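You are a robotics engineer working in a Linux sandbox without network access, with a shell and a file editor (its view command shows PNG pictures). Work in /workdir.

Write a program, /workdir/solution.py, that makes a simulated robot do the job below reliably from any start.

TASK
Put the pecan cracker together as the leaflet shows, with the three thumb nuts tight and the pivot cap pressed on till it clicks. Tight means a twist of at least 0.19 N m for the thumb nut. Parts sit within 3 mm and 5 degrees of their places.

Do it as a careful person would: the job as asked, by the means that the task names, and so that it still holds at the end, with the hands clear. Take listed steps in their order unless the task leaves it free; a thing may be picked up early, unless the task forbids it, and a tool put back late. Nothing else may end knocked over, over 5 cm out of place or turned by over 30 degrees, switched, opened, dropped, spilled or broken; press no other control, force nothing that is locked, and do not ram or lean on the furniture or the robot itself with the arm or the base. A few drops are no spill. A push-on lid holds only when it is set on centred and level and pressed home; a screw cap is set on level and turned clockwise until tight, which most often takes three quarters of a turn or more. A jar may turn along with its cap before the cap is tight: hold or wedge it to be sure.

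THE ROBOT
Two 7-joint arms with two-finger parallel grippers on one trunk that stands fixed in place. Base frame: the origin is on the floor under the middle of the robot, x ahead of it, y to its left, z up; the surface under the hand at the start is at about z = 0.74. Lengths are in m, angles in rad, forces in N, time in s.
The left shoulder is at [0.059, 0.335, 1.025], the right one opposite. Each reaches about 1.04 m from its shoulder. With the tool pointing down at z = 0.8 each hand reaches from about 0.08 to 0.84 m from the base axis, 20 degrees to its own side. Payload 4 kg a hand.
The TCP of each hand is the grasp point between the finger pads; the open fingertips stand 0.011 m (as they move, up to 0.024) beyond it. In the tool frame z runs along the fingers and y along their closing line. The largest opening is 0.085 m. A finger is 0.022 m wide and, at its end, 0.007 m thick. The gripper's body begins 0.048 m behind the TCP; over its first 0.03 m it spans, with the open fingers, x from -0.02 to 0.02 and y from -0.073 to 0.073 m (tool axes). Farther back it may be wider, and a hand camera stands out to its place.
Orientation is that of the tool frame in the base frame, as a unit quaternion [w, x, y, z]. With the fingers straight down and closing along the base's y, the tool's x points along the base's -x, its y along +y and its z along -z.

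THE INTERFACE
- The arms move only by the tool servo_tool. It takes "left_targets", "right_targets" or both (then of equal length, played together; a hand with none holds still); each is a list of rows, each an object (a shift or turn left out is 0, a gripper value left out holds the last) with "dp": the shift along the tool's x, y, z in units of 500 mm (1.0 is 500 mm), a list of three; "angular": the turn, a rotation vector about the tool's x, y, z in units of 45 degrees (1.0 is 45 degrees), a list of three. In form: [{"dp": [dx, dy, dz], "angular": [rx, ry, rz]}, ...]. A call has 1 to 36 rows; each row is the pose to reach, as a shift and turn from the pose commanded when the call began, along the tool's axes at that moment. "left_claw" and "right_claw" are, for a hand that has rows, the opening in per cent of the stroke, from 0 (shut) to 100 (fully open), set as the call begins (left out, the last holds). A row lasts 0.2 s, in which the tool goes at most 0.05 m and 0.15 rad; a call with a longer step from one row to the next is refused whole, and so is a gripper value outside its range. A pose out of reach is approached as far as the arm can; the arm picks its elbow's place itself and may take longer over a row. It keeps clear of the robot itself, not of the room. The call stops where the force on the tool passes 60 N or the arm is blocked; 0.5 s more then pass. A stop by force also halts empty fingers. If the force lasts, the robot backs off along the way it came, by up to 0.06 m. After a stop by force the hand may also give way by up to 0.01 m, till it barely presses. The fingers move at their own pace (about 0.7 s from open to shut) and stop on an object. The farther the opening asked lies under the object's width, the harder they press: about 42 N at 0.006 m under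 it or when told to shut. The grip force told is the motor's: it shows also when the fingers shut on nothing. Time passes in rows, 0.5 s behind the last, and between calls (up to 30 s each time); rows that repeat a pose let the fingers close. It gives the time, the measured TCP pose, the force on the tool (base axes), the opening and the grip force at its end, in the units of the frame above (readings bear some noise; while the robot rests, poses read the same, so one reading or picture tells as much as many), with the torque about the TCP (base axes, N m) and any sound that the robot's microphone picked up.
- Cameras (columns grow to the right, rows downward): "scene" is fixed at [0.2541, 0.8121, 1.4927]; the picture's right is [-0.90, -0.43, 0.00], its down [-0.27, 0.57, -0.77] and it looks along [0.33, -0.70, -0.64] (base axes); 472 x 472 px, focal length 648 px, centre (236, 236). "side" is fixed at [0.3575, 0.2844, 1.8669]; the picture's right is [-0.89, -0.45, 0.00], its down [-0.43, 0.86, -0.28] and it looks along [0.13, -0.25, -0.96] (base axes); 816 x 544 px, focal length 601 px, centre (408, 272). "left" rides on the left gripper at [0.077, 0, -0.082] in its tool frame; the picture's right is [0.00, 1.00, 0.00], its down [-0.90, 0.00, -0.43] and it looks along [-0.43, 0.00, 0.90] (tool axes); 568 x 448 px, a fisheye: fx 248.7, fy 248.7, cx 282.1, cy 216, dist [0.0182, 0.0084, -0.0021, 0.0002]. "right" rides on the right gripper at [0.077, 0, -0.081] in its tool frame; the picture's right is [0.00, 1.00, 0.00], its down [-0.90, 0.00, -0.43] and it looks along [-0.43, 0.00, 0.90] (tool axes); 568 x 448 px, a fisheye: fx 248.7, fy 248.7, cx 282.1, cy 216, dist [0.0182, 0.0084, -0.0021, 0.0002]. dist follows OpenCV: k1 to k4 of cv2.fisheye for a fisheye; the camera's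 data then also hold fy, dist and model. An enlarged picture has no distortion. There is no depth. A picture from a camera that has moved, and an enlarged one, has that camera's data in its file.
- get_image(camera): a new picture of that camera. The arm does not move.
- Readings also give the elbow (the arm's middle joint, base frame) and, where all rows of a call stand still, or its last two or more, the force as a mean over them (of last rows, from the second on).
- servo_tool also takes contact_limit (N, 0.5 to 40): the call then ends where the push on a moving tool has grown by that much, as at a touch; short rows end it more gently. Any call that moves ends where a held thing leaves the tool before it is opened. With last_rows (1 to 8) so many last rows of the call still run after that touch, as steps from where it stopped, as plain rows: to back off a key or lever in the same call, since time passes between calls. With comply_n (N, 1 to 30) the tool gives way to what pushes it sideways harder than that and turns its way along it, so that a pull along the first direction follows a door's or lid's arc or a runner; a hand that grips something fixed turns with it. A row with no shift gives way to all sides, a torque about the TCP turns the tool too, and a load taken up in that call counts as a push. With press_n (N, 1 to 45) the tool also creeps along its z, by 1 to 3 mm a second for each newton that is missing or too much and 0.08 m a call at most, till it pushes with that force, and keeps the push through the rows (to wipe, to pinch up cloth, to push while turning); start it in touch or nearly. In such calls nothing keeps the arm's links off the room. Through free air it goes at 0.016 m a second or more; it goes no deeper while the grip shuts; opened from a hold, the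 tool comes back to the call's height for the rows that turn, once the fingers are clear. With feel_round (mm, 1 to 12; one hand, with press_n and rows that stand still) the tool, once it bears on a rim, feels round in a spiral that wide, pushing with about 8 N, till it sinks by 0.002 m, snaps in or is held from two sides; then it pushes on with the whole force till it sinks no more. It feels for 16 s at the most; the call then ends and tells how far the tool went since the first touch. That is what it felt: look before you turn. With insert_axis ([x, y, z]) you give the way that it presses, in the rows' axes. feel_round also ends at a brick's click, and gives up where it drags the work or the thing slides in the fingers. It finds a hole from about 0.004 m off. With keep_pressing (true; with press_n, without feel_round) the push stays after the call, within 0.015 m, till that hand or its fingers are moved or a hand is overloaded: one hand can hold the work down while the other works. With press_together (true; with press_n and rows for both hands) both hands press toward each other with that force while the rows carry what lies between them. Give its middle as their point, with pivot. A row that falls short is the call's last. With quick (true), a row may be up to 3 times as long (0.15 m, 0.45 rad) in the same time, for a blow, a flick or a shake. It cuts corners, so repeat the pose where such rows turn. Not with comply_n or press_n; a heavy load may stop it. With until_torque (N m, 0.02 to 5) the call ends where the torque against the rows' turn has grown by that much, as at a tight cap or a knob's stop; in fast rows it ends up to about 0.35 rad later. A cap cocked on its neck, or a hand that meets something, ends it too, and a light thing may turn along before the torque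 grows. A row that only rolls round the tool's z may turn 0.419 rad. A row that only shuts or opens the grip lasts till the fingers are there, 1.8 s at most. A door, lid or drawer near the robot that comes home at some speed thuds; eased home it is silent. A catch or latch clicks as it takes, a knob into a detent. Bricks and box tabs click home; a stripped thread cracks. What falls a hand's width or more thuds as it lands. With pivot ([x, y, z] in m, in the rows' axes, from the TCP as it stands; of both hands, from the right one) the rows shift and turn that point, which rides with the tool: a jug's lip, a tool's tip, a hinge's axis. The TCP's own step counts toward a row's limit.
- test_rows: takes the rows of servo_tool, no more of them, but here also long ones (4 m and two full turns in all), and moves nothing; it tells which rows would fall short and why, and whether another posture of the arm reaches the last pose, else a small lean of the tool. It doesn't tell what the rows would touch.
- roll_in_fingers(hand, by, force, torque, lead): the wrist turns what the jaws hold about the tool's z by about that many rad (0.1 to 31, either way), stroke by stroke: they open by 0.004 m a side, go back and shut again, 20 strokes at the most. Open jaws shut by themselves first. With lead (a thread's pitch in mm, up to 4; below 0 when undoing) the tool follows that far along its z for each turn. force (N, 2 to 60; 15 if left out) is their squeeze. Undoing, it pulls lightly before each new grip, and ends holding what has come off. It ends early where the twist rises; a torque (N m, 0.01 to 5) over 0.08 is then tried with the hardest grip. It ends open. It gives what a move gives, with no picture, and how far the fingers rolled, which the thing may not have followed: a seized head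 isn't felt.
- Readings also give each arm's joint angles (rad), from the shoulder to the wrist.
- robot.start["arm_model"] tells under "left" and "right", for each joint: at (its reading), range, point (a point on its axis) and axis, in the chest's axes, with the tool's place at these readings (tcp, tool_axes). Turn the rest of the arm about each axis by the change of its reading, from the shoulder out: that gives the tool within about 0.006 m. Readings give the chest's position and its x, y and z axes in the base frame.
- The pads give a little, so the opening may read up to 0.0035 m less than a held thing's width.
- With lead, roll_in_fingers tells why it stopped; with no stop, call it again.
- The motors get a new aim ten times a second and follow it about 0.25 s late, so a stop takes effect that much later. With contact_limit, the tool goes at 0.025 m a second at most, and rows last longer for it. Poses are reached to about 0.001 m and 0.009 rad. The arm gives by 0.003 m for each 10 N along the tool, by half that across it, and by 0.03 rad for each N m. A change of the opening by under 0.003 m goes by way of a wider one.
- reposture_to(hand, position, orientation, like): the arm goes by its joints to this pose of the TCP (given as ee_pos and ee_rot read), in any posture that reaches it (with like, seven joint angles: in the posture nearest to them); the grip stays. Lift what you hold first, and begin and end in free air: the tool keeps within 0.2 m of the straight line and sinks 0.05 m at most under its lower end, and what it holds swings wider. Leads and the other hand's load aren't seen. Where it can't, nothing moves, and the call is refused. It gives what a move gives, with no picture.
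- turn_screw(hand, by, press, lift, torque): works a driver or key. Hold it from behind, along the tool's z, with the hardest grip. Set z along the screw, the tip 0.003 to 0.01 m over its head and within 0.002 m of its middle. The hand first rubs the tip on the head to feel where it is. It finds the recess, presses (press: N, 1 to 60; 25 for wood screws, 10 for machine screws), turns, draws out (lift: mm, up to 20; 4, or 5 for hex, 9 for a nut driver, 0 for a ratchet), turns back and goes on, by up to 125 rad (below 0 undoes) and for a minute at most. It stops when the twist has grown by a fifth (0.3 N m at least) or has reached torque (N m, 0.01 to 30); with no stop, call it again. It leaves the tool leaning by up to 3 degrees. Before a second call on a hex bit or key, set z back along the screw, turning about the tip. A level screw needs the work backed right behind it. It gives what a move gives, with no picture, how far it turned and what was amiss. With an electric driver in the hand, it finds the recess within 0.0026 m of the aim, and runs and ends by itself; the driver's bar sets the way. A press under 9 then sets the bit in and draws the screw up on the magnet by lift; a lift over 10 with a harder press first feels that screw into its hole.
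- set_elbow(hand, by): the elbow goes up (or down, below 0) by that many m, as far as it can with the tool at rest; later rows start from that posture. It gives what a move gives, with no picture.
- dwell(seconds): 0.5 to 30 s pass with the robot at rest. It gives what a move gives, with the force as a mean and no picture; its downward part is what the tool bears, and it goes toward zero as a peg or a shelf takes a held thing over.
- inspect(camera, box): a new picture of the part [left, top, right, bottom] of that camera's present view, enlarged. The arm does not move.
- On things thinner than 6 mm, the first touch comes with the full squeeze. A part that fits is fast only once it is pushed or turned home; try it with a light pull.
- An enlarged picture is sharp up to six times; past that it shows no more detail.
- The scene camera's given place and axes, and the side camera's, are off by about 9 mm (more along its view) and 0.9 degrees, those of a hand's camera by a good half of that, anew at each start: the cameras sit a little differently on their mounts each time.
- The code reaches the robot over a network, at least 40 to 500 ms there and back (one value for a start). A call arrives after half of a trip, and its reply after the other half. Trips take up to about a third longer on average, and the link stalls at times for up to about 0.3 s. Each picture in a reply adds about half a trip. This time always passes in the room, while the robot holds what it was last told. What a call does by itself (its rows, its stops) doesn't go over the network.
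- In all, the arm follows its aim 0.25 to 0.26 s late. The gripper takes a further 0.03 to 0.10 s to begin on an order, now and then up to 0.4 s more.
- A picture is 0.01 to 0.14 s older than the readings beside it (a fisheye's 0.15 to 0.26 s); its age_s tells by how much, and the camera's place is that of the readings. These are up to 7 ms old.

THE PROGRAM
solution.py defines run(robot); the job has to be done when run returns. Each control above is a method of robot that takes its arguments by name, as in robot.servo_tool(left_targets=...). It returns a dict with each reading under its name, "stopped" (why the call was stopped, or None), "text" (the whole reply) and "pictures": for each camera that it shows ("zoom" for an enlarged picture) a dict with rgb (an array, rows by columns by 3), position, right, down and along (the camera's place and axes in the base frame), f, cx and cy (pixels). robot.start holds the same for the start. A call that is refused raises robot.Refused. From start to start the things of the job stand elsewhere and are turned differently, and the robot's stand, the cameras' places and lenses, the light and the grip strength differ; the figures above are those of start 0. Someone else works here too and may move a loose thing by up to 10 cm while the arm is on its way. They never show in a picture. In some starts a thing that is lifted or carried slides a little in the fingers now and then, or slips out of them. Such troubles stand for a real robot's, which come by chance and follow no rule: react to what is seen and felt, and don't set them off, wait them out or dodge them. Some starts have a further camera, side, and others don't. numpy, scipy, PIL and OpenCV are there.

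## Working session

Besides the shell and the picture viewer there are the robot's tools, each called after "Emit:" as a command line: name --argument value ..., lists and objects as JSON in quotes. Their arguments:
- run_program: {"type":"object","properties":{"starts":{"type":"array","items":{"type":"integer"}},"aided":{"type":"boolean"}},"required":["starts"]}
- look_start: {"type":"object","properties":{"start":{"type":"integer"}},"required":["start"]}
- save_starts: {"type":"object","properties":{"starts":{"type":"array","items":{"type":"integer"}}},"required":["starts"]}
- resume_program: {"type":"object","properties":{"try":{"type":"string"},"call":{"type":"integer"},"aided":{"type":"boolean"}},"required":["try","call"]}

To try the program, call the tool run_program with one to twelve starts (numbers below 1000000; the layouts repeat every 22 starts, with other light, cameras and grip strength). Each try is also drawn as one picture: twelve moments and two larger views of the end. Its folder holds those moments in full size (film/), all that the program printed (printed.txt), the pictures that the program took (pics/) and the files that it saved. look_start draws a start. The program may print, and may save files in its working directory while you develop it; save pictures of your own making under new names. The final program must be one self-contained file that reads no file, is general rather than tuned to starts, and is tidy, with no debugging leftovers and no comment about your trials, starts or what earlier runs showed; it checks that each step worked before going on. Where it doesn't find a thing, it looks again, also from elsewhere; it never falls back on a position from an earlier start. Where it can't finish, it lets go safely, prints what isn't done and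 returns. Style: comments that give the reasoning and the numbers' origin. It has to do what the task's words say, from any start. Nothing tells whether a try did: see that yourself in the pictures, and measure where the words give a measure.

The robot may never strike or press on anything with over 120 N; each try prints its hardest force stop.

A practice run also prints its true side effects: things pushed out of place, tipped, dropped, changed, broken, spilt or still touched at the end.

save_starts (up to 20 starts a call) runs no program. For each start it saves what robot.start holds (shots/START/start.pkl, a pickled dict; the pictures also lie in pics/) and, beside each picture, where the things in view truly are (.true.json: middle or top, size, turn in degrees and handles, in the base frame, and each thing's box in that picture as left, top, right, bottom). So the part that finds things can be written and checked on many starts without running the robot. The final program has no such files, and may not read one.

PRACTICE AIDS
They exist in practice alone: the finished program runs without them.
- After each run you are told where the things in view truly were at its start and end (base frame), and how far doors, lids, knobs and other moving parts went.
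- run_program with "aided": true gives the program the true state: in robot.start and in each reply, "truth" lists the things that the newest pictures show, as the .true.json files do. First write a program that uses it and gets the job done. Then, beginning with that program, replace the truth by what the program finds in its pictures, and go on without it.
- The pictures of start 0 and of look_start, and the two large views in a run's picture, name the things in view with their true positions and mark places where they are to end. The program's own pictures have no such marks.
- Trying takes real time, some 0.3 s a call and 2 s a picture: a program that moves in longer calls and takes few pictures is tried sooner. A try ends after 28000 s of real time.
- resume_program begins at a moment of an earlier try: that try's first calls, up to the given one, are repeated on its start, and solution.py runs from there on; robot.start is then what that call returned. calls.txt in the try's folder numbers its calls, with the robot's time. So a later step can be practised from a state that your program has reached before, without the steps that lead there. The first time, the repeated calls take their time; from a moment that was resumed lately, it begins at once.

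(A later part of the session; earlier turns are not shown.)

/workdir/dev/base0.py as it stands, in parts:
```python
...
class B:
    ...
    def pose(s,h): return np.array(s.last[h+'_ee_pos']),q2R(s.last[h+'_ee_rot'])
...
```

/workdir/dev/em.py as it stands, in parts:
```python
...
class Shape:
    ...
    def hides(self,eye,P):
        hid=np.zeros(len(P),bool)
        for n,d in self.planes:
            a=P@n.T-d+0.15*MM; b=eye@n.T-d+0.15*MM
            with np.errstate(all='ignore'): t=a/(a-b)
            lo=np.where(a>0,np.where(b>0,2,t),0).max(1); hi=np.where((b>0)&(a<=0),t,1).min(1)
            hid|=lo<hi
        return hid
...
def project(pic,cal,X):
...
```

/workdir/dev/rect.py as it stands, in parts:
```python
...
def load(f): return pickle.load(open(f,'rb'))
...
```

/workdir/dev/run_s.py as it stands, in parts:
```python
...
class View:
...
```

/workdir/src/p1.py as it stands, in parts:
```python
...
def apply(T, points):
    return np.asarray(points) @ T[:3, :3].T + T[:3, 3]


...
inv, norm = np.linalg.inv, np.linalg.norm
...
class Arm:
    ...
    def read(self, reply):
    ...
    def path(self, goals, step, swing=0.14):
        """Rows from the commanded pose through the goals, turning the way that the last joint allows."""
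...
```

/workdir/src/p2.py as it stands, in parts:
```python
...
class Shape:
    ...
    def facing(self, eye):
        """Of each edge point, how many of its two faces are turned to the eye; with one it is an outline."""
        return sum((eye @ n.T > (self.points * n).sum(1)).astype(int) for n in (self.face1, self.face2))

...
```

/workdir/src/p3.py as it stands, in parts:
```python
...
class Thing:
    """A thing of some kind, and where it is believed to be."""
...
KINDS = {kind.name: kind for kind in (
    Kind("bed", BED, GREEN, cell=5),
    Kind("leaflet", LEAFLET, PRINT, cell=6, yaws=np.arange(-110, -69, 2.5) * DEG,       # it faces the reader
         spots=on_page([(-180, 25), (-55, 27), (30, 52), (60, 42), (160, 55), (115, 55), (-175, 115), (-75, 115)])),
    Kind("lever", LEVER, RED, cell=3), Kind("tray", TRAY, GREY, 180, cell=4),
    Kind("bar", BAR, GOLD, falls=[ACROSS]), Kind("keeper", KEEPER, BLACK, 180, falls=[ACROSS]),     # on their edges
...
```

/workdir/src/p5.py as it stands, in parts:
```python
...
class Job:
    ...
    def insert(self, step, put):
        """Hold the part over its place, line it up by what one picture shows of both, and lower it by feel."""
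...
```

```bash
cd /workdir; sed -n 1,330p src/p5.py
```

```text
# ---------------------------------------------------------------- the job

# The leaflet's steps: the part, its place on the bed (x, y, z in mm, yaw in degrees), and the height at which
# its underside first comes down to what it must fit over or between. Places follow from the bed's studs and guides.
Step = collections.namedtuple("Step", "number name place entry")
ORDER = (("anvil", -113, 12, 14, 0, 53), ("nut", -113, 12, 40, 0, 53), ("ram", 24, 12, 14, 0, 34),
         ("keeper", -10, 12, 34, 90, 57.7), ("nut", -10, 40, 44, 0, 57.7), ("nut", -10, -16, 44, 0, 57.7),
         ("lever", 84, -18, 14, 0, 43.3), ("cap", 84, -18, 34, 0, 43.3), ("bar", 54, 12, 34, 0, 54),
         ("guard", -60, 12, 14, 0, 21))
STEPS = [Step(number, name, flat(x * MM, y * MM, z * MM, yaw * DEG), entry * MM)
         for number, (name, x, y, z, yaw, entry) in enumerate(ORDER)]
RAM_STEP, LEVER_STEP = STEPS[2], STEPS[6]
LOOSE_FIT = {"nut": 6.5 * MM, "cap": 1.5 * MM}      # how far over its seat the thread or the catch stops a part
PITCH = 1 * MM          # of the studs, which are M6
TIGHT = 0.19            # N m, as asked
JITTER = 0.02           # N m: the noise of a torque reading
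Held = collections.namedtuple("Held", "part hold width up")     # its pose in the tool frame; its axis that was up


class Job:
    """What is known of the table, and the steps of the work. One hand works at a time; the other waits at its home."""

    def __init__(self, robot):
        self.arms = [Arm(robot, "left"), Arm(robot, "right")]
        self.things, self.bed = [], None
        self.busy = None        # the arm that is out over the table
        self.held = None        # what that hand holds
        self.last_seen = {}     # by name: where to begin looking for a thing that's missing
        self.dropped = set()    # the names of parts that have fallen, and so may lie any way up
        self.misses = collections.defaultdict(list)     # by name: where a part seemed to be, but couldn't be taken

    def others(self, *but):
        return [thing for thing in self.things if thing not in but]

    def fitted(self, step):
        return next((thing for thing in self.things if thing.step is step), None)

    # ------------------------------------------------------------ moving about

    def move(self, *goals, **options):
        """Move the busy hand, and watch that what it holds is still there."""
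        arm = self.busy
        stopped = arm.move(*goals, **options)
        if self.held:
            part = self.held.part
            part.pose = arm.pose @ self.held.hold
            if arm.opening < self.held.width - 4 * MM:
                self.held = None
                self.dropped.add(part.name)
                raise Trouble(f"the {part.name} slipped out of the fingers")
        return stopped

    def travel(self, arm, goal, opening=None):
        """Bring a hand to a pose through free air, once the other one is out of the way."""
        if goal is not arm.home:
            self.park(other for other in self.arms if other is not arm)
        self.busy = arm
        if arm.stuck or arm.twisted and not self.held:
            # The joints' way is known only to 0.2 m, so it begins high up and back from the leaflet.
            high = arm.drawn_in(raised(arm.aim, max(0, 0.95 - arm.aim[2, 3])))
            self.move(high, shifted(high, (min(0, 0.55 - high[0, 3]), 0, 0)), step=0.03)
            arm.straighten()
        part = self.held and self.held.part
        way = route(arm, goal, self.others(part), part and (part.shape, self.held.hold))
        stopped = self.move(*way, opening=opening, step=0.03 if part else 0.04)
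        if stopped:
            arm.shunned.append(goal)
            raise Trouble(f"the {arm.name} arm was stopped on its way: {stopped}")

    def park(self, arms):
        for arm in arms:
            if norm(arm.pose[:3, 3] - arm.home[:3, 3]) > 0.01:
                self.travel(arm, arm.home)
                self.busy = None

    def look_down(self, point, radius, winding=0.6):
        """A picture of the surroundings of a point from 0.2 m above; for a far point the hand leans."""
        arm = min(self.arms, key=lambda arm: norm(point - arm.shoulder) - 0.08 * (arm is self.busy))
        bearing = arm.bearing(point)
        for lean in np.arange(0, 41, 5) * DEG:
            T = (flat(*point[:2], TABLE, bearing) @ frame(turn=(0, -lean, 0))
                 @ flat(0, 0, 0.2, arm.side * winding) @ DOWN)
            if arm.stretch(T) < REACH and room(fingers(STROKE), T, self.things) > 0.02:
                break
        self.travel(arm, arm.drawn_in(T), STROKE)
        return arm.look(point, radius)

    # ------------------------------------------------------------ looking

    def overviews(self, aside):
        """Two rows of three pictures that take in the whole worktop, all shifted that far aside."""
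        views = []
        for y, far, order in (-0.33, 0.69, -1), (0.02, 0.66, 1), (0.33, 0.69, -1):
            arm = self.arms[y + aside < 0]
            for x, pitch, middle, radius in ((0.52, -12, 0.47, 0.24), (far, 12, 0.77, 0.29))[::order]:
                self.travel(arm, arm.drawn_in(frame((x, y + aside, 1.08), (0, -pitch * DEG, 0)) @ DOWN), STROKE)
                views.append(arm.look((middle, y + aside, TABLE), radius))
        return views

    def calibrate(self, arm):
        """Find how the camera really sits on the hand, from three views of the bed that must agree.

        The hand turns by a third of a circle between them and steps aside, or the camera's roll wouldn't show.
        """
        middle, views = self.bed.middle, []
        bearing = arm.bearing(middle)
        for winding, aside in (60, 0.07), (180, 0), (300, -0.07):
            T = flat(*middle[:2], 0.90, bearing) @ flat(0, -arm.side * aside, 0, arm.side * winding * DEG) @ DOWN
            self.travel(arm, arm.drawn_in(T), STROKE)
            views.append(arm.look(middle, 0.15))
        doubt = 10, 10, 0.05, 0.1, 0.1, 3
        for depth in 0, -0.01, 0.01:        # the bare slab first: its outline can't be mistaken for another edge
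            arm.fix = frame((0, 0, depth))
            T = fit(SLAB, on_table(self.bed.pose), views, doubt, (20, 20, 14, 10, 7, 5), calibrate=True)[0]
            T, quality, _ = fit(BED, T, views, doubt, (4, 3, 2, 1, 1, 0.6), calibrate=True)
            if quality > 0.72:
                self.bed.pose, arm.calibrated = T, True
                return
        arm.fix = np.eye(4)
        raise Trouble("the views of the bed don't agree")

    def survey(self, step, aside):
        """Find the bed and all that isn't on it yet; large things first, as they hide and mimic small ones."""
        views = self.overviews(aside)
        if not (all(arm.calibrated for arm in self.arms) and self.see_bed(views, (6, 4, 2, 1), least=0.65)):
            found = max(filter(None, (find(KINDS["bed"], [view], []) for view in views)), key=first, default=None)
            if not found:
                raise Trouble("the cracker's bed is nowhere to be seen")
            if not self.bed:
                self.bed = Thing(KINDS["bed"], found[1])
            self.move_bed(found[1])
        self.last_seen.update({thing.name: thing.middle for thing in self.things if not thing.step})
        self.things = [self.bed] + [thing for thing in self.things if thing.step or thing.name == "leaflet"]
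        for arm in self.arms:
            if not arm.calibrated:
                self.calibrate(arm)
        if not self.fitted(step):
            self.see_fallen_in(step)
        wanted = ["leaflet", "tray"] + [step.name for step in STEPS]
        for thing in self.others(self.bed):
            wanted.remove(thing.name)
        for name in sorted(wanted, key=list(KINDS).index):
            found = find(KINDS[name], views, self.things, name in self.dropped, self.misses[name])
            if name == "leaflet" and not found:     # the hands must keep clear of it; parts are sought in their turn
                found = find(KINDS[name], views + self.overviews(aside + 0.06), self.things)
            if found:
                self.things.append(Thing(KINDS[name], found[1]))

    def see_fallen_in(self, step):
        """A part that slipped out over its place may have dropped into it, where a search of the table misses it."""
        if step.name in self.dropped:
            kind, place = KINDS[step.name], raised(self.place_of(step), LOOSE_FIT.get(step.name, 0))
            view = self.look_down(apply(place, kind.shape.middle), kind.shape.radius + 0.04)
            score, T = kind.settle(place, [view], cover_of(self.things), (4, 2, 1, 0.6))
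            if score > 0.7:
                self.things.append(Thing(kind, T))

    def seek(self, kind):
        """Look for a missing part from close by and from two sides: where it was, round the bed, then all over."""
        points = [*apply(self.bed.pose, [(-0.08, 0, 0), (0.08, 0, 0)])]
        points += [np.array([x, y, TABLE]) for y in (-0.45, -0.22, 0, 0.22, 0.45) for x in (0.38, 0.58, 0.76)]
        if kind.name in self.last_seen:
            points.insert(0, self.last_seen[kind.name])
        for point in points:
            found = find(kind, [self.look_down(point, 0.16, winding) for winding in (0.6, 2.6)], self.things, True)
            if found:
                self.things.append(Thing(kind, found[1]))
                self.dropped.add(kind.name)
                return self.things[-1]
        raise Trouble(f"no {kind.name} is to be seen")

    def move_bed(self, T):
        change = T @ inv(self.bed.pose)
        for thing in [self.bed] + [thing for thing in self.things if thing.step]:
            thing.pose = change @ thing.pose

    def see_bed(self, views, reaches, least=0.45):
        """Bring the bed's pose up to date; it rests on the table, whatever earlier pictures said."""
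        T, quality, seen = fit(BED, on_table(self.bed.pose), views, (3, 3, 0.5, 0.1, 0.1, 1), reaches,
                               cover_of(self.others(self.bed)))
        if quality < least or seen < 0.05:
            return False
        self.move_bed(T)
        return True

    def expect_bed(self, view, reaches):
        if not self.see_bed([view], reaches):
            raise Trouble("the bed isn't where it was")

    def see_loose(self, part, view):
        """Measure where a part lies, and which way up if it may have fallen."""
        kind, others = part.kind, self.others(part)
        score, pose = kind.settle(part.pose, [view], cover_of(others), (6, 4, 2, 1, 0.6))
        rival = part.name in self.dropped and find(kind, [view], others, fallen=True)
        if rival and rival[0] > score + 0.03:
            score, pose = rival
        if score < 0.45:
            self.misses[part.name].append(part.middle)
            raise Trouble(f"the {part.name} isn't where it was")
        if not kind.period and pose[:3, 2] @ part.pose[:3, 2] > np.cos(DEG):        # a round part has no heading
            pose[:3, :3] = part.pose[:3, :3]
        part.pose = levelled(pose)

    def see_held(self, view):
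        """Measure how the part lies in the fingers. It can slide and tip between the pads, not across them.

        Depth shows poorly in one picture, so the last hold is trusted while it fits, and slid ones are tried only then.
        """
        part, hold, width, _ = self.held
        pads = frame((0, 0, fingertip(width) - 6 * MM))

        def tried(T):
            T, quality, _ = fit(part.shape, T, [view], (2, 0.7, 0.7, 0.7, 3, 0.7), (2.5, 1.5, 1, 0.6, 0.4),
                                axes=view.tool[:3, :3])
            return quality, T

        quality, T = tried(view.tool @ hold)
        # A slide down the pads looks like a shift along the tool's x, and is the likelier past a grip's usual 1.2 mm.
        middle, forth = apply(T, part.shape.middle), view.tool[:3, 0]
        sight = middle - view.pose[:3, 3]
        excess = (middle - apply(view.tool @ hold, part.shape.middle)) @ forth - 1.2 * MM
        if excess > 0:
            quality, T = tried(shifted(T, -sight * excess / (sight @ forth)))
        if quality < 0.8:
            slides = itertools.product((0, -4, 4), (0, 3, 6), (0, -7, 7, -15, 15))
            slid = max((tried(view.tool @ pads @ frame((x * MM, 0, z * MM), (0, tip * DEG, 0)) @ inv(pads) @ hold)
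                        for x, z, tip in slides), key=first)
            if slid[0] > quality + 0.1:
                quality, T = tried(slid[1])
        if quality > 0.5:
            part.pose, self.held = T, self.held._replace(hold=inv(view.tool) @ T)
        return quality > 0.5

    # ------------------------------------------------------------ taking and putting

    def plan(self, part, place):
        """How to bring a part to its place, or else to a free spot from which that is easier; and which it is.

        Without a place, any free spot will do. A fallen part always goes to a free spot, turned on the way.
        """
        things, direct = self.others(part), Plan()
        if place is not None and part.side_up[2] == 1:
            direct = best_plan(self.arms, part, things, place)
        if direct.cost > 5.5:       # about what it's worth to set a part down and take it anew
            pick, spots = best_plan(self.arms, part, things), []
            if pick.arm is None:
                self.misses[part.name].append(part.middle)
                raise Trouble(f"neither hand can get at the {part.name}")
            for spot in free_spots(part, pick.up, things + self.reserved(), pick.arm, pick.tool):
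                then = best_plan(self.arms, Thing(part.kind, spot), things, place if pick.up[2] == 1 else None).cost
                spots.append((then, spot))
                if then < 3 or len(spots) >= (7 if min(spots, key=first)[0] < 8 else 40):
                    break
            then, spot = min(spots, key=first, default=(np.inf, None))
            if then + 2.5 < direct.cost:
                return pick._replace(put=spot), False
        if direct.arm is None:
            raise Trouble(f"no grip will bring the {part.name} to its place")
        return direct, True

    def take(self, part, place):
        """Grip the part, after a look from close above. Returns the pose it is to get, and whether that's the place."""
        for _ in range(4):
            plan, direct = self.plan(part, place)
            part.pose = plan.take
            self.travel(plan.arm, raised(plan.take @ plan.tool, HOVER), STROKE)
            self.see_loose(part, plan.arm.look(part.middle, part.shape.radius + 0.02))
            change = difference(part.pose, plan.take)
            if norm(change[:3]) < 8 * MM and norm(change[3:]) < 8 * DEG:
                self.grasp(part, part.pose @ plan.tool, plan.grip.width)
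                return plan.put, direct
        raise Trouble(f"the {part.name} won't hold still")

    def grasp(self, part, take, width):
        """Come down from above, as wide open as there is room for, and close the fingers."""
        arm, things = self.busy, self.others(part)
        more = next((more for more in (18, 14) if room(fingers(width + more * MM), take, things) > 3 * MM), 10)
        self.move(raised(take, HOVER), raised(take, 0.04), opening=width + more * MM, rest=0)
        if self.move(take, step=4 * MM, contact_limit=8):
            arm.shunned.append(take)
            raise Trouble(f"the fingers were stopped on the way to the {part.name}")
        arm.grip(0)
        if abs(arm.opening - width) > 3.5 * MM:
            raise Trouble(f"the fingers didn't close on the {part.name}")
        missed = apply(inv(take), arm.pose[:3, 3]) * (1, 0, 1)        # along y the closing fingers centre the part
        self.held = Held(part, frame(-missed) @ inv(take) @ part.pose, arm.opening, part.side_up)

    def let_go(self):
        arm, self.held = self.busy, None
        arm.grip(arm.opening + SLACK + MM)
        arm.move(arm.drawn_in(raised(arm.aim, HOVER)))

    def look_at_held(self):
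        part = self.held.part
        middle = (part.pose[:3, 3] + self.busy.pose[:3, 3]) / 2
        return self.busy.look(middle, min(part.shape.radius, 0.05) + 0.03)

    def set_down(self, spot):
        """Lay the held part on a free spot, ending on a light touch."""
        part = self.held.part
        self.travel(self.busy, raised(spot, 0.04) @ inv(self.held.hold))
        self.see_held(self.look_at_held())
        goal = spot @ inv(self.held.hold)
        self.move(raised(goal, 15 * MM), rest=0)
        self.move(raised(goal, -MM), step=1.5 * MM, contact_limit=5)
        self.let_go()
        part.pose = spot

    # ------------------------------------------------------------ making room for the lever

    def site(self):
        """Where the bed must go for the lever's handle to clear the leaflet; None if it does so already.

        Drawn back by one of its blocks, the bed swings round by some 0.45 degrees a millimetre, which shortens the way.
        """
        leaflet, tray = ([thing for thing in self.things if thing.name == name] for name in ("leaflet", "tray"))
        if self.fitted(LEVER_STEP) or room(LEVER, self.bed.pose @ LEVER_STEP.place, leaflet) > 3 * MM:
            return None
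        for back, swing in itertools.product(range(8, 100, 2), (0, 0.45, -0.45)):
            T = self.bed.pose @ flat(-back * MM, 0, 0, np.clip(swing * back, -22, 22) * DEG)
            if room(LEVER, T @ LEVER_STEP.place, leaflet) > 8 * MM and room(BED, T, leaflet + tray) > 8 * MM:
                return T
        return None

    def reserved(self):
        """Stand-ins for what will yet take up room on the table: the lever's handle, and the bed if it's to move."""
        site = self.site()
        lever = Thing(KINDS["lever"], raised((self.bed.pose if site is None else site) @ LEVER_STEP.place, -14 * MM))
```

```bash
cd /workdir; sed -n 331,610p src/p5.py
```

```text
        return [lever] if site is None else [lever, Thing(self.bed.kind, site)]

    def make_room(self):
        """Clear loose parts from where the lever's handle will be, and draw the bed back if the leaflet is there."""
        for _ in range(4):
            reserved, site = self.reserved(), self.site()
            for part in self.others(self.bed):
                if part.name in GRIPS and not part.step and room(
                        part.shape, part.pose, [thing for thing in reserved if thing.kind is not part.kind]) < 0.02:
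                    self.set_down(self.take(part, None)[0])
            if site is None:
                return
            self.drag_bed(site)
        raise Trouble("the bed can't be drawn back from the leaflet")

    def drag_bed(self, site):
        """Pull the bed by the block on the side to which it is to turn: the fingers alone can't twist it enough."""
        bed, turn = self.bed, difference(site, self.bed.pose)[5]
        grip = GRIPS["bed"][int(turn > DEG)]
        plan = best_plan(self.arms, bed, [thing for thing in self.others(bed) if not thing.step], site, grip)
        arm = plan.arm
        if arm is None:
            raise Trouble("neither hand can get at the bed")
        self.travel(arm, raised(plan.take @ plan.tool, HOVER), STROKE)
        self.expect_bed(arm.look(bed.middle, 0.12), (5, 3, 2, 1))
        self.grasp(bed, bed.pose @ plan.tool, grip.width)
        hold, self.held = self.held.hold, None      # it's never to be lifted
        goal = site @ inv(hold)
        self.move(goal, step=2 * MM, contact_limit=40)
        lag = (goal - arm.pose)[:3, 3] * (1, 1, 0)          # the arm gives under the pull of some 20 N
        self.move(shifted(goal, lag), step=2 * MM, contact_limit=20)
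        self.move(arm.pose, step=4 * MM)
        block = frame(apply(arm.pose @ hold, grip.tips))
        led = on_table(arm.pose @ hold)
        self.let_go()
        arm.grip(STROKE)
        view = arm.look(led[:3, 3], 0.14)
        for slip in sorted(range(-24, 25, 3), key=abs):         # the bed may have turned between the fingers
            self.move_bed(block @ flat(0, 0, 0, slip * DEG) @ inv(block) @ led)
            if self.see_bed([view], (8, 6, 4, 2, 1), least=0.55):
                return
        raise Trouble("the bed isn't where it was drawn to")

    # ------------------------------------------------------------ fitting

    def place_of(self, step):
        """Where a part belongs; the bar follows the two pins as they stand."""
        if step.name != "bar":
            return self.bed.pose @ step.place
        a, b = self.fitted(RAM_STEP).pose[:3, 3], apply(self.fitted(LEVER_STEP).pose, (0, 30 * MM, 0))
        return flat(*(a + b)[:2] / 2, self.bed.pose[2, 3] + step.place[2, 3], np.arctan2(*(b - a)[1::-1]))

    def insert(self, step, put):
        """Hold the part over its place, line it up by what one picture shows of both, and lower it by feel."""
        arm, part = self.busy, self.held.part
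        turn = flat(0, 0, 0, lean_and_yaw(inv(self.place_of(step)) @ put)[1])      # which of its like poses
        turn = min(part.kind.alike(np.eye(4)), key=lambda T: norm(T - turn)) if part.kind.period else turn
        entry, end = step.entry - step.place[2, 3], LOOSE_FIT.get(step.name, 0)

        def tool(height):
            return raised(self.place_of(step) @ turn, height) @ inv(self.held.hold)

        def look(view, reaches):
            if not self.see_held(view):
                raise Trouble(f"the {part.name} can't be made out in the fingers")
            self.expect_bed(view, reaches)
            touches = room(fingers(arm.opening), tool(end), self.others(part)) < 0
            if touches or arm.stretch(tool(entry)) > REACH + 8 * MM:
                raise Trouble(f"the {part.name} has slid too far in the fingers")

        self.travel(arm, tool(0.072 - step.place[2, 3]))        # 14 mm over the highest stud
        look(arm.look((part.middle + self.place_of(step)[:3, 3]) / 2, 0.09), (5, 3, 2, 1))
        # An error of depth shows as one along the tool's x, so further tries go that way first.
        for aside in (0, 0), (0, 0), (1.2, 0), (-1.2, 0), (0, 1), (0, -1), (2.4, 0), (-2.4, 0):
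            self.move(tool(entry + 5 * MM), step=0.015)
            look(self.look_at_held(), (2, 1, 0.6, 0.4))
            offset = arm.pose[:3, :3] @ np.r_[aside, 0] * MM
            way = [shifted(tool(height), offset) for height in (entry + 3 * MM, end - 1.5 * MM)]
            self.move(*way, step=1.5 * MM, contact_limit=10)
            height = part.pose[2, 3] - self.place_of(step)[2, 3]
            if height < end + 2.8 * MM:         # whatever it can catch on lies 5 mm or more higher
                return
            if 1.5 * MM < height - entry < 8 * MM:      # nothing stands that high: it's farther along the line of sight
                sight = part.middle - apply(arm.pose, arm.mount[:3, 3])
                felt = shifted(part.pose, sight * (entry - height) / sight[2])
                self.held = self.held._replace(hold=inv(arm.pose) @ felt)
            self.move(raised(arm.aim, max(0, entry - height) + 4 * MM), step=4 * MM, rest=0)
        raise Trouble(f"the {part.name} won't go onto its place")

    def press_cap(self):
        """Push the cap home, and try it with a light pull.

        The arm yields some 0.8 mm a newton, so the push aims deep enough that the force is what ends it.
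        """
        arm = self.busy
        for force in 18, 26, 34:
            self.move(raised(arm.aim, -0.025 - force * MM), step=1.5 * MM, contact_limit=force)
            if self.move(raised(arm.aim, 8 * MM), step=0.5 * MM, contact_limit=3):
                return
        raise Trouble("the cap doesn't click on")

    def strokes(self, nut, seat):
        """The arm that has most room to turn this nut, and its poses over one stroke, clockwise."""
        things, grip, options = self.others(nut), GRIPS["nut"][0], []
        for arm, tilt in itertools.product(sorted(self.arms, key=lambda arm: arm is not self.busy), TILTS[:9]):
            yaws = arm.bearing(seat) + arm.side * np.arange(22.5, 340, 15)[::-arm.side] * DEG
            poses = [flat(*seat, yaw) @ grip.tool(0, tilt) for yaw in yaws]
            free = [awkwardness(arm, T, grip.width + SLACK, things) < np.inf for T in poses]
            for count in range(13, 3, -1):          # half a turn if it can be, an eighth at least
                starts = [k for k in range(len(free)) if sum(free[k:k + count]) == count]
                if starts:
                    k = min(starts, key=lambda k: abs(k + count / 2 - len(free) / 2))
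                    options.append((count - abs(tilt) / (4 * DEG) + 2 * (arm is self.busy), arm, poses[k:k + count]))
                    break
            if options and options[-1][0] == 15:
                break
        if not options:
            raise Trouble("neither hand has room to turn the nut")
        return max(options, key=first)[1:]

    def tighten(self, nut):
        """Run the nut down in quick strokes; from its seat on, turn it in small steps and read the twist at each.

        The fingers slip round a nut that is tight, so even the hardest grip doesn't strip the thread.
        """
        seat, width = self.place_of(nut.step)[:3, 3], GRIPS["nut"][0].width
        arm, stroke = self.strokes(nut, seat)
        self.travel(arm, raised(stroke[0], HOVER), width + SLACK + MM)
        self.expect_bed(arm.look(seat, 0.06), (4, 2, 1, 0.6))
        stroke = [shifted(T, self.place_of(nut.step)[:3, 3] - seat) for T in stroke]
        seat = self.place_of(nut.step)[:3, 3]
        if self.move(stroke[0], step=4 * MM, contact_limit=8):
            raise Trouble("the fingers met something on the way to the nut")
        down = [raised(T, -PITCH * k / 24) for k, T in enumerate(stroke)]        # the hand follows the thread
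        turns, seated, twists = 0, False, []
        while turns < 11:           # the thread has six and a half
            arm.grip(0)
            if abs(arm.opening - width) > 3 * MM:
                break
            if seated:      # two of the nut's twelve flats: as each passes the pads, the twist rises to a peak
                twists.append(self.wring(arm.path(down[:5], 0.01, 7.6 * DEG), seat))
                seated = twists[-1] > TIGHT - 2.5 * JITTER
                if twists[-1] > TIGHT + 4.5 * JITTER or sum(twist > TIGHT + JITTER for twist in twists[-5:]) >= 3:
                    return self.let_go()
            else:
                seated = arm.play(arm.path(down, 0.01), until_torque=TIGHT - 2 * JITTER) or turns > 7
            if arm.stuck:
                raise Trouble("the arm can't follow the nut round")
            done = int(np.argmin([norm(difference(T, arm.aim)[3:]) for T in stroke]))
            turns += max(done, 2) / 24
            arm.play([arm.aim] * 2 + arm.path(stroke[done::-1], 0.01), width + SLACK + MM)
        else:
            arm.grip(0)     # a nut that hasn't caught its thread comes off with a light pull, to be set on anew
            if arm.move(raised(arm.aim, 0.02), step=MM, contact_limit=3):
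                raise Trouble("the nut doesn't get tight")
            self.held = Held(nut, inv(stroke[0]) @ raised(self.place_of(nut.step), LOOSE_FIT["nut"]), arm.opening, UP)
        nut.step = None
        self.dropped.add("nut")
        raise Trouble("the nut isn't on its thread")

    def wring(self, poses, axis):
        """Turn through the poses, one to a call, as a twist soon relaxes. Returns the highest twist about the axis."""
        arm, highest = self.busy, 0
        for T in poses:
            arm.play([T])
            highest = max(highest, arm.torque[2] + np.cross(arm.pose[:3, 3] - axis, arm.force)[2])
            if highest > TIGHT + 4.5 * JITTER:
                break
        return highest

    def see_fitted(self, part, view):
        """Measure a part on its seat. Returns how far its middle is from its place; infinite if it's askew or gone."""
        self.see_bed([view], (3, 2, 1, 0.6))
        place = min(part.kind.alike(self.place_of(part.step)), key=lambda T: norm(difference(T, part.pose)[3:]))
        start = flat(*part.pose[:2, 3], place[2, 3], lean_and_yaw(part.pose)[1])
        T, quality, _ = fit(part.shape, start, [view], (2, 2, 0.3, 0.5, 0.5, 3), (6, 4, 2, 1, 0.6),
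                            cover_of(self.others(part)))
        if quality < 0.6 or part.kind.apart(T, place)[1] > (15 if part.name == "lever" else 4.5) * DEG:
            return np.inf
        part.pose = levelled(T)
        return norm(part.middle - apply(place, part.shape.middle))

    def check(self, part, there=False):
        """See that a part sits at its place, from where the hand is if it's there, else or if need be from elsewhere.

        The ram slides and the lever swings: half the error allowed is reason enough to set them right.
        """
        middle, radius = apply(self.place_of(part.step), part.shape.middle), part.shape.radius + 0.03
        if there:
            self.busy.grip(STROKE)
        for winding in [None] * there + [0.6, 2.6, 4.2]:
            view = self.look_down(middle, radius, winding) if winding else self.busy.look(middle, radius)
            off = self.see_fitted(part, view)
            if part.name in ("ram", "lever") and 1.5 * MM < off < np.inf and winding != 4.2:
                self.shove(part)
            elif off < 2.7 * MM:
                return
        if off == np.inf and not any(self.fitted(step) for step in STEPS[part.step.number + 1:]):
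            part.step = None
            self.dropped.add(part.name)
        raise Trouble(f"the {part.name} doesn't sit at its place")

    def shove(self, part):
        """Take hold of a part on its seat and slide it to its place."""
        plan = best_plan(self.arms, part, self.others(part), self.place_of(part.step))
        if plan.arm:
            self.travel(plan.arm, raised(plan.take @ plan.tool, HOVER), STROKE)
            self.grasp(part, plan.take @ plan.tool, plan.grip.width)
            self.move(plan.put @ plan.tool, step=MM, contact_limit=10)
            self.let_go()

    def fetch(self, step):
        """Get the step's part into a hand that can bring it to its place. Returns the pose it is to get there."""
        kind, place = KINDS[step.name], self.place_of(step)
        loose = [thing for thing in self.things if thing.kind is kind and not thing.step]
        part = min(loose, key=lambda thing: norm(thing.middle - place[:3, 3])) if loose else self.seek(kind)
        for _ in range(6):          # at worst it's drawn near, turned twice and taken anew
            put, direct = self.take(part, place)
            if direct:
                return put
            self.set_down(put)
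        raise Trouble(f"no grip will bring the {part.name} to its place")

    def mount(self, step):
        """Do one step of the leaflet. Nut and cap are tried by feel, the other parts by eye."""
        part, fresh = self.fitted(step), not self.fitted(step)
        if fresh:
            if step.name == "lever":
                self.make_room()
            if step.name == "bar":      # its pins may have moved while the cap went on
                self.check(self.fitted(LEVER_STEP))
                self.check(self.fitted(RAM_STEP))
            self.insert(step, self.fetch(step))
            part = self.held.part
            if step.name == "cap":
                self.press_cap()
            self.let_go()
            part.step = step
        if step.name in ("nut", "cap"):
            part.pose = self.place_of(step)
            if step.name == "nut":
                self.tighten(part)
        else:
            self.check(part, there=fresh)
        if step.name == "bar":          # through it, the lever now sets the ram
            self.check(self.fitted(LEVER_STEP))

    def clear_hand(self):
        """Lay down what the hand holds, and bring it up."""
        if self.held:
            part, hold, _, up = self.held
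            things = self.others(part) + self.reserved()
            spot = next(free_spots(part, up, things, self.busy, inv(hold)), None)
            if spot is None:
                raise Trouble(f"there is no room to lay the {part.name} down")
            self.set_down(spot)
        elif self.busy:
            self.let_go()


def run(robot):
    """After any trouble the hand is cleared and the table looked over anew; a step gets eight tries."""
    job, steps, failures = Job(robot), list(STEPS), 0
    while failures < 11:            # the last three only serve to get the hands clear
        try:
            job.clear_hand()
            if steps and failures < 8:
                job.survey(steps[0], aside=(0, 0.04, -0.04)[failures % 3])
                while steps:
                    job.mount(steps[0])
                    steps, failures = steps[1:], 0
            job.park(job.arms)
            break
        except (Trouble, robot.Refused, ValueError, cv2.error) as trouble:      # the last two: a useless picture
            print(f"Trouble: {trouble}.")
            failures += 1
    print("Not done: " + ", ".join(step.name for step in steps) + "." if steps else "The cracker is assembled.")
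```

```bash
cd /workdir; cat out/drops.py; ls dev; cat dev/sub.py; cat dev/log.py | head -80
```

```text
_run1=_run
def _run(robot):
    if not robot.start.get('truth'): return _run1(robot)
    job=Job(robot); Job.tighten=lambda s,n:None
    job.survey(STEPS[0],0)
    rng=np.random.default_rng(int(abs(robot.start['left_ee_pos'][0])*1e4)); k0=int(rng.choice([0,0,2,3,3,4,6,6,7]))
    _R['drops']=[]; po=job.place_of
    job.place_of=lambda s:job.bed.pose@s.place
    def guarded(f,step):
        for n in range(3):
            try:
                if n: job.clear_hand(); job.survey(step,0)
                return f(step)
            except Trouble: pass
    def drop(step):
        kind=KINDS[step.name]
        if not any(t.kind is kind and not t.step for t in job.things): return
        put=job.fetch(step); arm,part=job.busy,job.held.part
        a=rng.uniform(0,2*np.pi); r=0.07*np.sqrt(rng.uniform()); b=arm.pose[:3,3]-put[:3,3]; b=unit(b*(1,1,0))
        T=arm.drawn_in(shifted(put,(r*np.cos(a),r*np.sin(a),0.072-step.place[2,3]))@inv(job.held.hold))
        job.travel(arm,arm.drawn_in(shifted(T,0.03*b)))
        job.held=None; job.things.remove(part)
        arm.move(arm.drawn_in(shifted(T,-0.03*b)),step=0.03,opening=min(STROKE,arm.opening+0.012)); job.let_go()
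        p=(T[:3,3]*(1,1,0)+TABLE*UP); vs=[job.look_down(p,0.13,w) for w in(0.6,2.6,4.6)]
        tr=[t for t in _S['truth'] or [] if _KN.get(t['name'].split()[-1],'?')[0]==step.name]
        tr=min(tr,key=lambda t:norm(np.array(t['centre'][:2])-p[:2]),default=None)
        _R['drops'].append(dict(name=step.name,at=p,views=[v.n for v in vs],truth=tr,all=_S['truth'],things=[(t.name,t.pose) for t in job.things]))
        _log('DROP',step.name,tr and (np.round(apply(inv(job.bed.pose),tr['centre'])*1e3),tr.get('tilt'),tr['foot_top_z']))
    for step in STEPS[:k0]: guarded(job.mount,step)
    for step in STEPS[k0:]:
        try: job.clear_hand(); drop(step)
        except Trouble: pass
_run2=run
def run(robot):
    _run2(robot)
    if robot.start.get('truth'): raise SystemError('practice rig')
barm.py
base0.py
capm.py
capm2.py
capv.py
carry.py
chk.py
d0.py
e40.py
e41.py
em.py
exp1.py
geo.py
held.py
held2.py
held3.py
lay.py
lg.sh
log.py
mont.py
off.py
pk.py
reach.py
rect.py
refine.py
resume.py
run_a.py
run_s.py
showv.py
slide.py
sub.py
sum.py
sv.py
t1.py
t10.py
t11.py
t12.py
t13.py
t14.py
t15.py
t16.py
t17.py
t18.py
t19.py
t2.py
t20.py
t21.py
t22.py
t3.py
t4.py
t5.py
t6.py
t7.py
t8.py
t9.py
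vw.py
def sub(p,old,new):
    p='/workdir/src/'+p+'.py'; s=open(p).read(); assert s.count(old)==1,(old,s.count(old)); open(p,'w').write(s.replace(old,new))


# ================= development wrapper (not part of the final program)
import pickle as _pk, time as _time, traceback as _tb, sys as _sys
_L=open('log.txt','w',buffering=1); _R={'views':[],'fits':[]}; _t0=_time.time(); _S={'truth':[]}
np.set_printoptions(precision=2,suppress=True,linewidth=250)
def _log(*a): print('%4.0f'%(_time.time()-_t0),*a,file=_L)
_KN={'bed':('bed',(0,0),0),'block':('anvil',(-6,0),0),'ram':('ram',(32,0),0),'plate':('keeper',(0,0),90),'lever':('lever',(-71.5,-13),0),'bar':('bar',(0,0),0),'guard':('guard',(0,0),0),'nut':('nut',(0,0),0),'cap':('cap',(0,0),0),'tray':('tray',(0,0),0)}
def _name(shape): return next((k.name for k in KINDS.values() if k.shape is shape),'?')
def _truth(name,T,tr):
    c=[]
    for t in tr or []:
        k=t['name'].split()[-1]
        if k in _KN and _KN[k][0]==name:
            _,o,y=_KN[k]; c.append((flat(*t['centre'][:2],t['foot_top_z'][0],t['yaw']*DEG)@flat(o[0]*MM,o[1]*MM,0,y*DEG),t.get('tilt')))
    if not c: return ''
    X,tilt=min(c,key=lambda c:norm(c[0][:3,3]-T[:3,3])); d=difference(levelled(T),X); p=KINDS[name].period
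    return 'err %s yaw %.0f truetilt %s'%(d[:3]*1e3,wrap(d[5]*2*np.pi/p)*p/2/np.pi/DEG if p else 0,tilt)
_read=Arm.read
def _r(s,reply):
    _read(s,reply)
    if 'truth' in reply: _S['truth']=reply['truth']
Arm.read=_r
_play=Arm.play
def _p(s,poses,opening=None,**o):
    goal=poses[-1]; r=_play(s,poses,opening,**o); d=difference(s.pose,goal); x=s.reply
    if 'quiet' in _S and not r and not x.get('heard'): _S['quiet'].append(round(s.torque[2]*100)); return r
    _log('  play',s.name[0],len(poses),'t=%.0f'%x['t'],'goal',np.round(goal[:3,3]*1e3,1),'off',d[:3]*1e3,'%.1f'%(norm(d[3:])/DEG),'open %.1f G%.0f'%(s.opening*1e3,x[s.name+'_grip_force']),'F',s.force,'M',np.array(x[s.name+'_ft_torque']),'q567 %.1f %.1f %.1f'%tuple(s.joints[4:]),' '.join('%s=%s'%(k[:5],v) for k,v in o.items()),'STOP '+r.replace('stopped in ','').replace('the ','')[:60] if r else '',{k:v for k,v in x.items() if 'sound' in k or 'heard' in k} or '')
    if r and not('torque grew' in r or 'changed by as much' in r) or 'sound' in x['text']: _log('     TEXT',' | '.join(l for l in x['text'].split('\n') if not l.startswith(('left_','right_','chest','t:','truth')))[:500])
    return r
Arm.play=_p
_vi=View.__init__
def _v(s,picture,arm):
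    _vi(s,picture,arm); s.n=len(_R['views'])
    _R['views'].append(dict({k:v for k,v in picture.items() if k!='rgb'},png=cv2.imencode('.png',picture['rgb'])[1].tobytes() if _KEEP else None,arm=arm.name,tool=arm.pose,mount=arm.mount,fix=arm.fix,opening=arm.opening))
    _log('  view',s.n,arm.name[0],'f %.0f'%s.f)
View.__init__=_v
_look=Arm.look
class _Spy:
    def __init__(s,r): s.r=r
    def __getattr__(s,k):
        v=getattr(s.r,k)
        if k not in('inspect','servo_tool'): return v
        def f(**a):
            _S['calls']=_S.get('calls',0)+1; x=v(**a)
            if k=='inspect': _S['truth']=x.get('truth')
            return x
        return f
_fit=fit
def fit(shape,T,views,doubt,reaches,things=(),axes=np.eye(3),calibrate=False):
    r=_fit(shape,T,views,doubt,reaches,things,axes,calibrate); f=_sys._getframe(1); who=[]
    while f: who.append(f.f_code.co_name); f=f.f_back
    if 'find' not in who:
        n=_name(shape); d=difference(r[0],T); tag=next(w for w in who if w not in('rate','settle','<genexpr>','tried'))
        _R['fits'].append(dict(tag=tag,name=n,T0=T,T=r[0],q=r[1],seen=r[2],views=[v.n for v in views],fix=views[0].arm.fix,things=[(_name(s),X) for s,X in things],truth=_S['truth'],doubt=doubt,reaches=reaches,axes=axes))
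        if not(tag=='see_held' and who[1]=='<genexpr>'): _log('  fit#%d'%(len(_R['fits'])-1),tag,n,'v',[v.n for v in views],'q %.2f seen %.2f'%r[1:],'moved',d[:3]*1e3,d[3:]/DEG,'lean %.1f'%(norm(lean_and_yaw(r[0])[0])/DEG),_truth(n,r[0],_S['truth']))
    return r
_find=find
def find(kind,views,*a,**k):
    r=_find(kind,views,*a,**k); _log(' find',kind.name,r and ('%.2f'%r[0],apply(r[1],kind.shape.middle)*1e3,'%.0f'%(lean_and_yaw(r[1])[1]/DEG)),r and _truth(kind.name,r[1],_S.get('start')) or ''); return r
_plan=Job.plan
def _pl(s,part,place):
    p,d=_plan(s,part,place); _log('PLAN',part.name,p.arm.name,'grip',(GRIPS[part.name]+PINCHES.get(part.name,[])).index(p.grip),'tilt %.0f cost %.1f'%(np.arccos(min(1,-(p.take@p.tool)[2,2]))/DEG,p.cost),'direct' if d else 'staged'); return p,d
Job.plan=_pl
def _wrap(n):
    f=getattr(Job,n)
    def g(s,*a,**k):
        _log(n.upper(),*[getattr(x,'name','') for x in a],'call',_S.get('calls'))
        _R.setdefault('states',{})[_S.get('calls')]=dict(things=[(t.name,t.pose.tolist(),t.step and [x is t.step for x in STEPS].index(True)) for t in s.things],arms=[(r.fix.tolist(),r.mount.tolist(),r.aim.tolist(),r.doubt.tolist(),r.calibrated) for r in s.arms],busy=s.busy and s.busy.name,held=s.held and (s.things.index(s.held.part),s.held.hold.tolist(),s.held.width))
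        try: return f(s,*a,**k)
        except Trouble as e:
            if not getattr(e,'told',0): _log('TROUBLE',e); e.told=1
            raise
    setattr(Job,n,g)
for _n in ('mount','insert','tighten','check','set_down','seek','calibrate','survey','clear_hand','press_cap','shove','see_fallen_in','drag_bed'):
    if hasattr(Job,_n): _wrap(_n)
_wr=Job.wring
def _w(s,poses,axis):
    _S['quiet']=[]; r=_wr(s,poses,axis); _log('WRING %.2f'%r,_S.pop('quiet')); return r
Job.wring=_w
```

```bash
cd /workdir; python - <<'E'
import pickle,numpy as np
np.set_printoptions(precision=3,suppress=True)
for n in (6,14,20):
    d=pickle.load(open(f'out/drop{n:02d}.pkl','rb'))
    print(n,d.keys(),d['name'],d['at']); print(d['truth']); print([t[0] for t in d['things']]); print({k:(type(v),getattr(v,'shape',None)) for k,v in d['views'][0].items()})
E
```

```text
6 dict_keys(['name', 'at', 'views', 'truth', 'all', 'things', 'run']) lever [0.477 0.22  0.74 ]
{'name': 'cracker lever', 'centre': [0.469, 0.247, 0.768], 'size': [0.169, 0.052, 0.04], 'yaw': 74.0, 'tilt': 40, 'foot_top_z': [0.716, 0.819]}
['bed', 'leaflet', 'tray', 'bar', 'guard', 'cap']
{'position': (<class 'numpy.ndarray'>, (3,)), 'right': (<class 'numpy.ndarray'>, (3,)), 'down': (<class 'numpy.ndarray'>, (3,)), 'along': (<class 'numpy.ndarray'>, (3,)), 'f': (<class 'float'>, None), 'cx': (<class 'float'>, None), 'cy': (<class 'float'>, None), 'age_s': (<class 'float'>, None), 'png': (<class 'bytes'>, None), 'arm': (<class 'str'>, None), 'tool': (<class 'numpy.ndarray'>, (4, 4)), 'mount': (<class 'numpy.ndarray'>, (4, 4)), 'fix': (<class 'numpy.ndarray'>, (4, 4)), 'opening': (<class 'float'>, None)}
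14 dict_keys(['name', 'at', 'views', 'truth', 'all', 'things', 'run']) keeper [ 0.617 -0.069  0.74 ]
{'name': 'keeper plate', 'centre': [0.614, -0.035, 0.757], 'size': [0.028, 0.076, 0.01], 'yaw': 2.0, 'tilt': 20, 'foot_top_z': [0.74, 0.775]}
['bed', 'leaflet', 'lever', 'tray', 'bar', 'guard', 'nut', 'nut', 'nut', 'cap']
{'position': (<class 'numpy.ndarray'>, (3,)), 'right': (<class 'numpy.ndarray'>, (3,)), 'down': (<class 'numpy.ndarray'>, (3,)), 'along': (<class 'numpy.ndarray'>, (3,)), 'f': (<class 'float'>, None), 'cx': (<class 'float'>, None), 'cy': (<class 'float'>, None), 'age_s': (<class 'float'>, None), 'png': (<class 'bytes'>, None), 'arm': (<class 'str'>, None), 'tool': (<class 'numpy.ndarray'>, (4, 4)), 'mount': (<class 'numpy.ndarray'>, (4, 4)), 'fix': (<class 'numpy.ndarray'>, (4, 4)), 'opening': (<class 'float'>, None)}
20 dict_keys(['name', 'at', 'views', 'truth', 'all', 'things', 'run']) keeper [0.635 0.088 0.74 ]
{'name': 'keeper plate', 'centre': [0.632, 0.108, 0.779], 'size': [0.028, 0.076, 0.01], 'yaw': 164.0, 'tilt': 2, 'foot_top_z': [0.774, 0.785]}
['bed', 'leaflet', 'lever', 'tray', 'bar', 'anvil', 'guard', 'nut', 'nut', 'nut', 'cap']
{'position': (<class 'numpy.ndarray'>, (3,)), 'right': (<class 'numpy.ndarray'>, (3,)), 'down': (<class 'numpy.ndarray'>, (3,)), 'along': (<class 'numpy.ndarray'>, (3,)), 'f': (<class 'float'>, None), 'cx': (<class 'float'>, None), 'cy': (<class 'float'>, None), 'age_s': (<class 'float'>, None), 'png': (<class 'bytes'>, None), 'arm': (<class 'str'>, None), 'tool': (<class 'numpy.ndarray'>, (4, 4)), 'mount': (<class 'numpy.ndarray'>, (4, 4)), 'fix': (<class 'numpy.ndarray'>, (4, 4)), 'opening': (<class 'float'>, None)}
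```

```bash
cd /workdir; cat > dev/dl.py <<'E'
"""loader for drop cases"""
import sys,pickle,types,numpy as np,cv2
sys.path.insert(0,'/workdir')
src=''.join(open(f'/workdir/src/p{k}.py').read() for k in range(1,6))
S=types.ModuleType('S'); exec(compile(src,'S','exec'),S.__dict__)
globals().update({k:v for k,v in S.__dict__.items() if not k.startswith('__')})
np.set_printoptions(precision=1,suppress=True,linewidth=200)
class A: calibrated=True
def load(n):
    d=pickle.load(open(f'/workdir/out/drop{n:02d}.pkl','rb')); vs=[]
    for v in d['views']:
        a=A(); a.mount,a.fix,a.opening=v['mount'],v['fix'],v['opening']
        p=dict(v,rgb=cv2.imdecode(np.frombuffer(v['png'],np.uint8),1)); w=View(p,a); w.rgb=p['rgb']; vs.append(w)
    d['vs']=vs; d['ts']=[Thing(KINDS[n],T) for n,T in d['things']]
    return d
def draw(v,items,centre,r=0.09,size=330):
    im=v.rgb[...,::-1].copy(); c=v.project(np.array([centre]))[0]; h=v.f*r/norm(centre-v.pose[:3,3]); k=size/(2*h)
    M=np.array([[k,0,size/2-k*c[0]],[0,k,size/2-k*c[1]]]); im=cv2.warpAffine(im,M,(size,size),flags=cv2.INTER_AREA)
    for shape,T,col in items:
        eye=apply(inv(T),v.pose[:3,3]); f=shape.facing(eye); i=np.flatnonzero((f==1)|(f==2)&shape.sharp); i=i[~shape.hides(eye,shape.points[i])]
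        for p in v.project(apply(T,shape.points[i]))@M[:,:2].T+M[:,2]: cv2.circle(im,tuple(int(x) for x in p),0,col,1)
    return im
def sheet(ims,cols,path='/workdir/out/m.png'):
    while len(ims)%cols: ims.append(0*ims[0])
    cv2.imwrite(path,np.vstack([np.hstack(ims[k:k+cols]) for k in range(0,len(ims),cols)]))
E
cd dev; cat > t23.py <<'E'
from dl import *
ims=[]
for n in (6,14,15,17,23,29,31,36,37,39,43,44,56,60,63,20,22,30,38,49,50):
    d=load(n); t=d['truth']; im=draw(d['vs'][0],[],np.array(t['centre']),0.09,280)
    cv2.putText(im,'%d %s %s'%(n,d['name'],t.get('tilt')),(4,16),0,0.55,(0,0,255),2); ims.append(im)
    print(n,d['name'],t.get('tilt'),t['foot_top_z'],apply(inv(d['ts'][0].pose),t['centre'])*1e3,'%.0f'%(norm(np.array(t['centre'][:2])-d['at'][:2])*1e3))
sheet(ims,6)
E
python t23.py
```

```text
6 lever 40 [0.716, 0.819] [138.9  -6.1  28.1] 28
14 keeper 20 [0.74, 0.775] [ 34.3 -62.3  17.1] 34
15 lever 20 [0.726, 0.796] [ 84.3 101.5  20.7] 111
17 bar 18 [0.74, 0.775] [-15.2  83.9  17.9] 44
23 lever 7 [0.753, 0.816] [112.8  17.9  43.8] 58
29 lever 17 [0.736, 0.794] [ 161.3 -100.8   25.3] 41
31 bar 11 [0.754, 0.779] [104.6   0.1  27.1] 31
36 keeper 87 [0.74, 0.784] [39.  82.9 21.8] 40
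37 nut 62 [0.749, 0.784] [42.7 20.  25.9] 26
39 lever 23 [0.755, 0.825] [125.2   3.2  49.9] 18
43 keeper 175 [0.754, 0.771] [35.3 66.  22.1] 27
44 nut 5 [0.766, 0.784] [27.3 65.4 35.1] 20
56 ram 90 [0.74, 0.773] [-47.7 -93.   17.1] 60
60 lever 26 [0.734, 0.799] [178.5 -78.2  26.5] 61
63 guard 13 [0.754, 0.804] [ 8.6 26.5 39. ] 20
20 keeper 2 [0.774, 0.785] [11.4 -5.3 38.8] 20
22 nut 2 [0.784, 0.8] [ 9.7  9.7 51.8] 28
30 cap 0 [0.764, 0.78] [ 42.3 -45.9  32.1] 20
38 nut 90 [0.735, 0.771] [ 21.5 -71.8  13. ] 23
49 nut 90 [0.751, 0.782] [-55.5  -1.7  26.8] 47
50 nut 90 [0.751, 0.782] [-55.5  -1.7  26.8] 65
```

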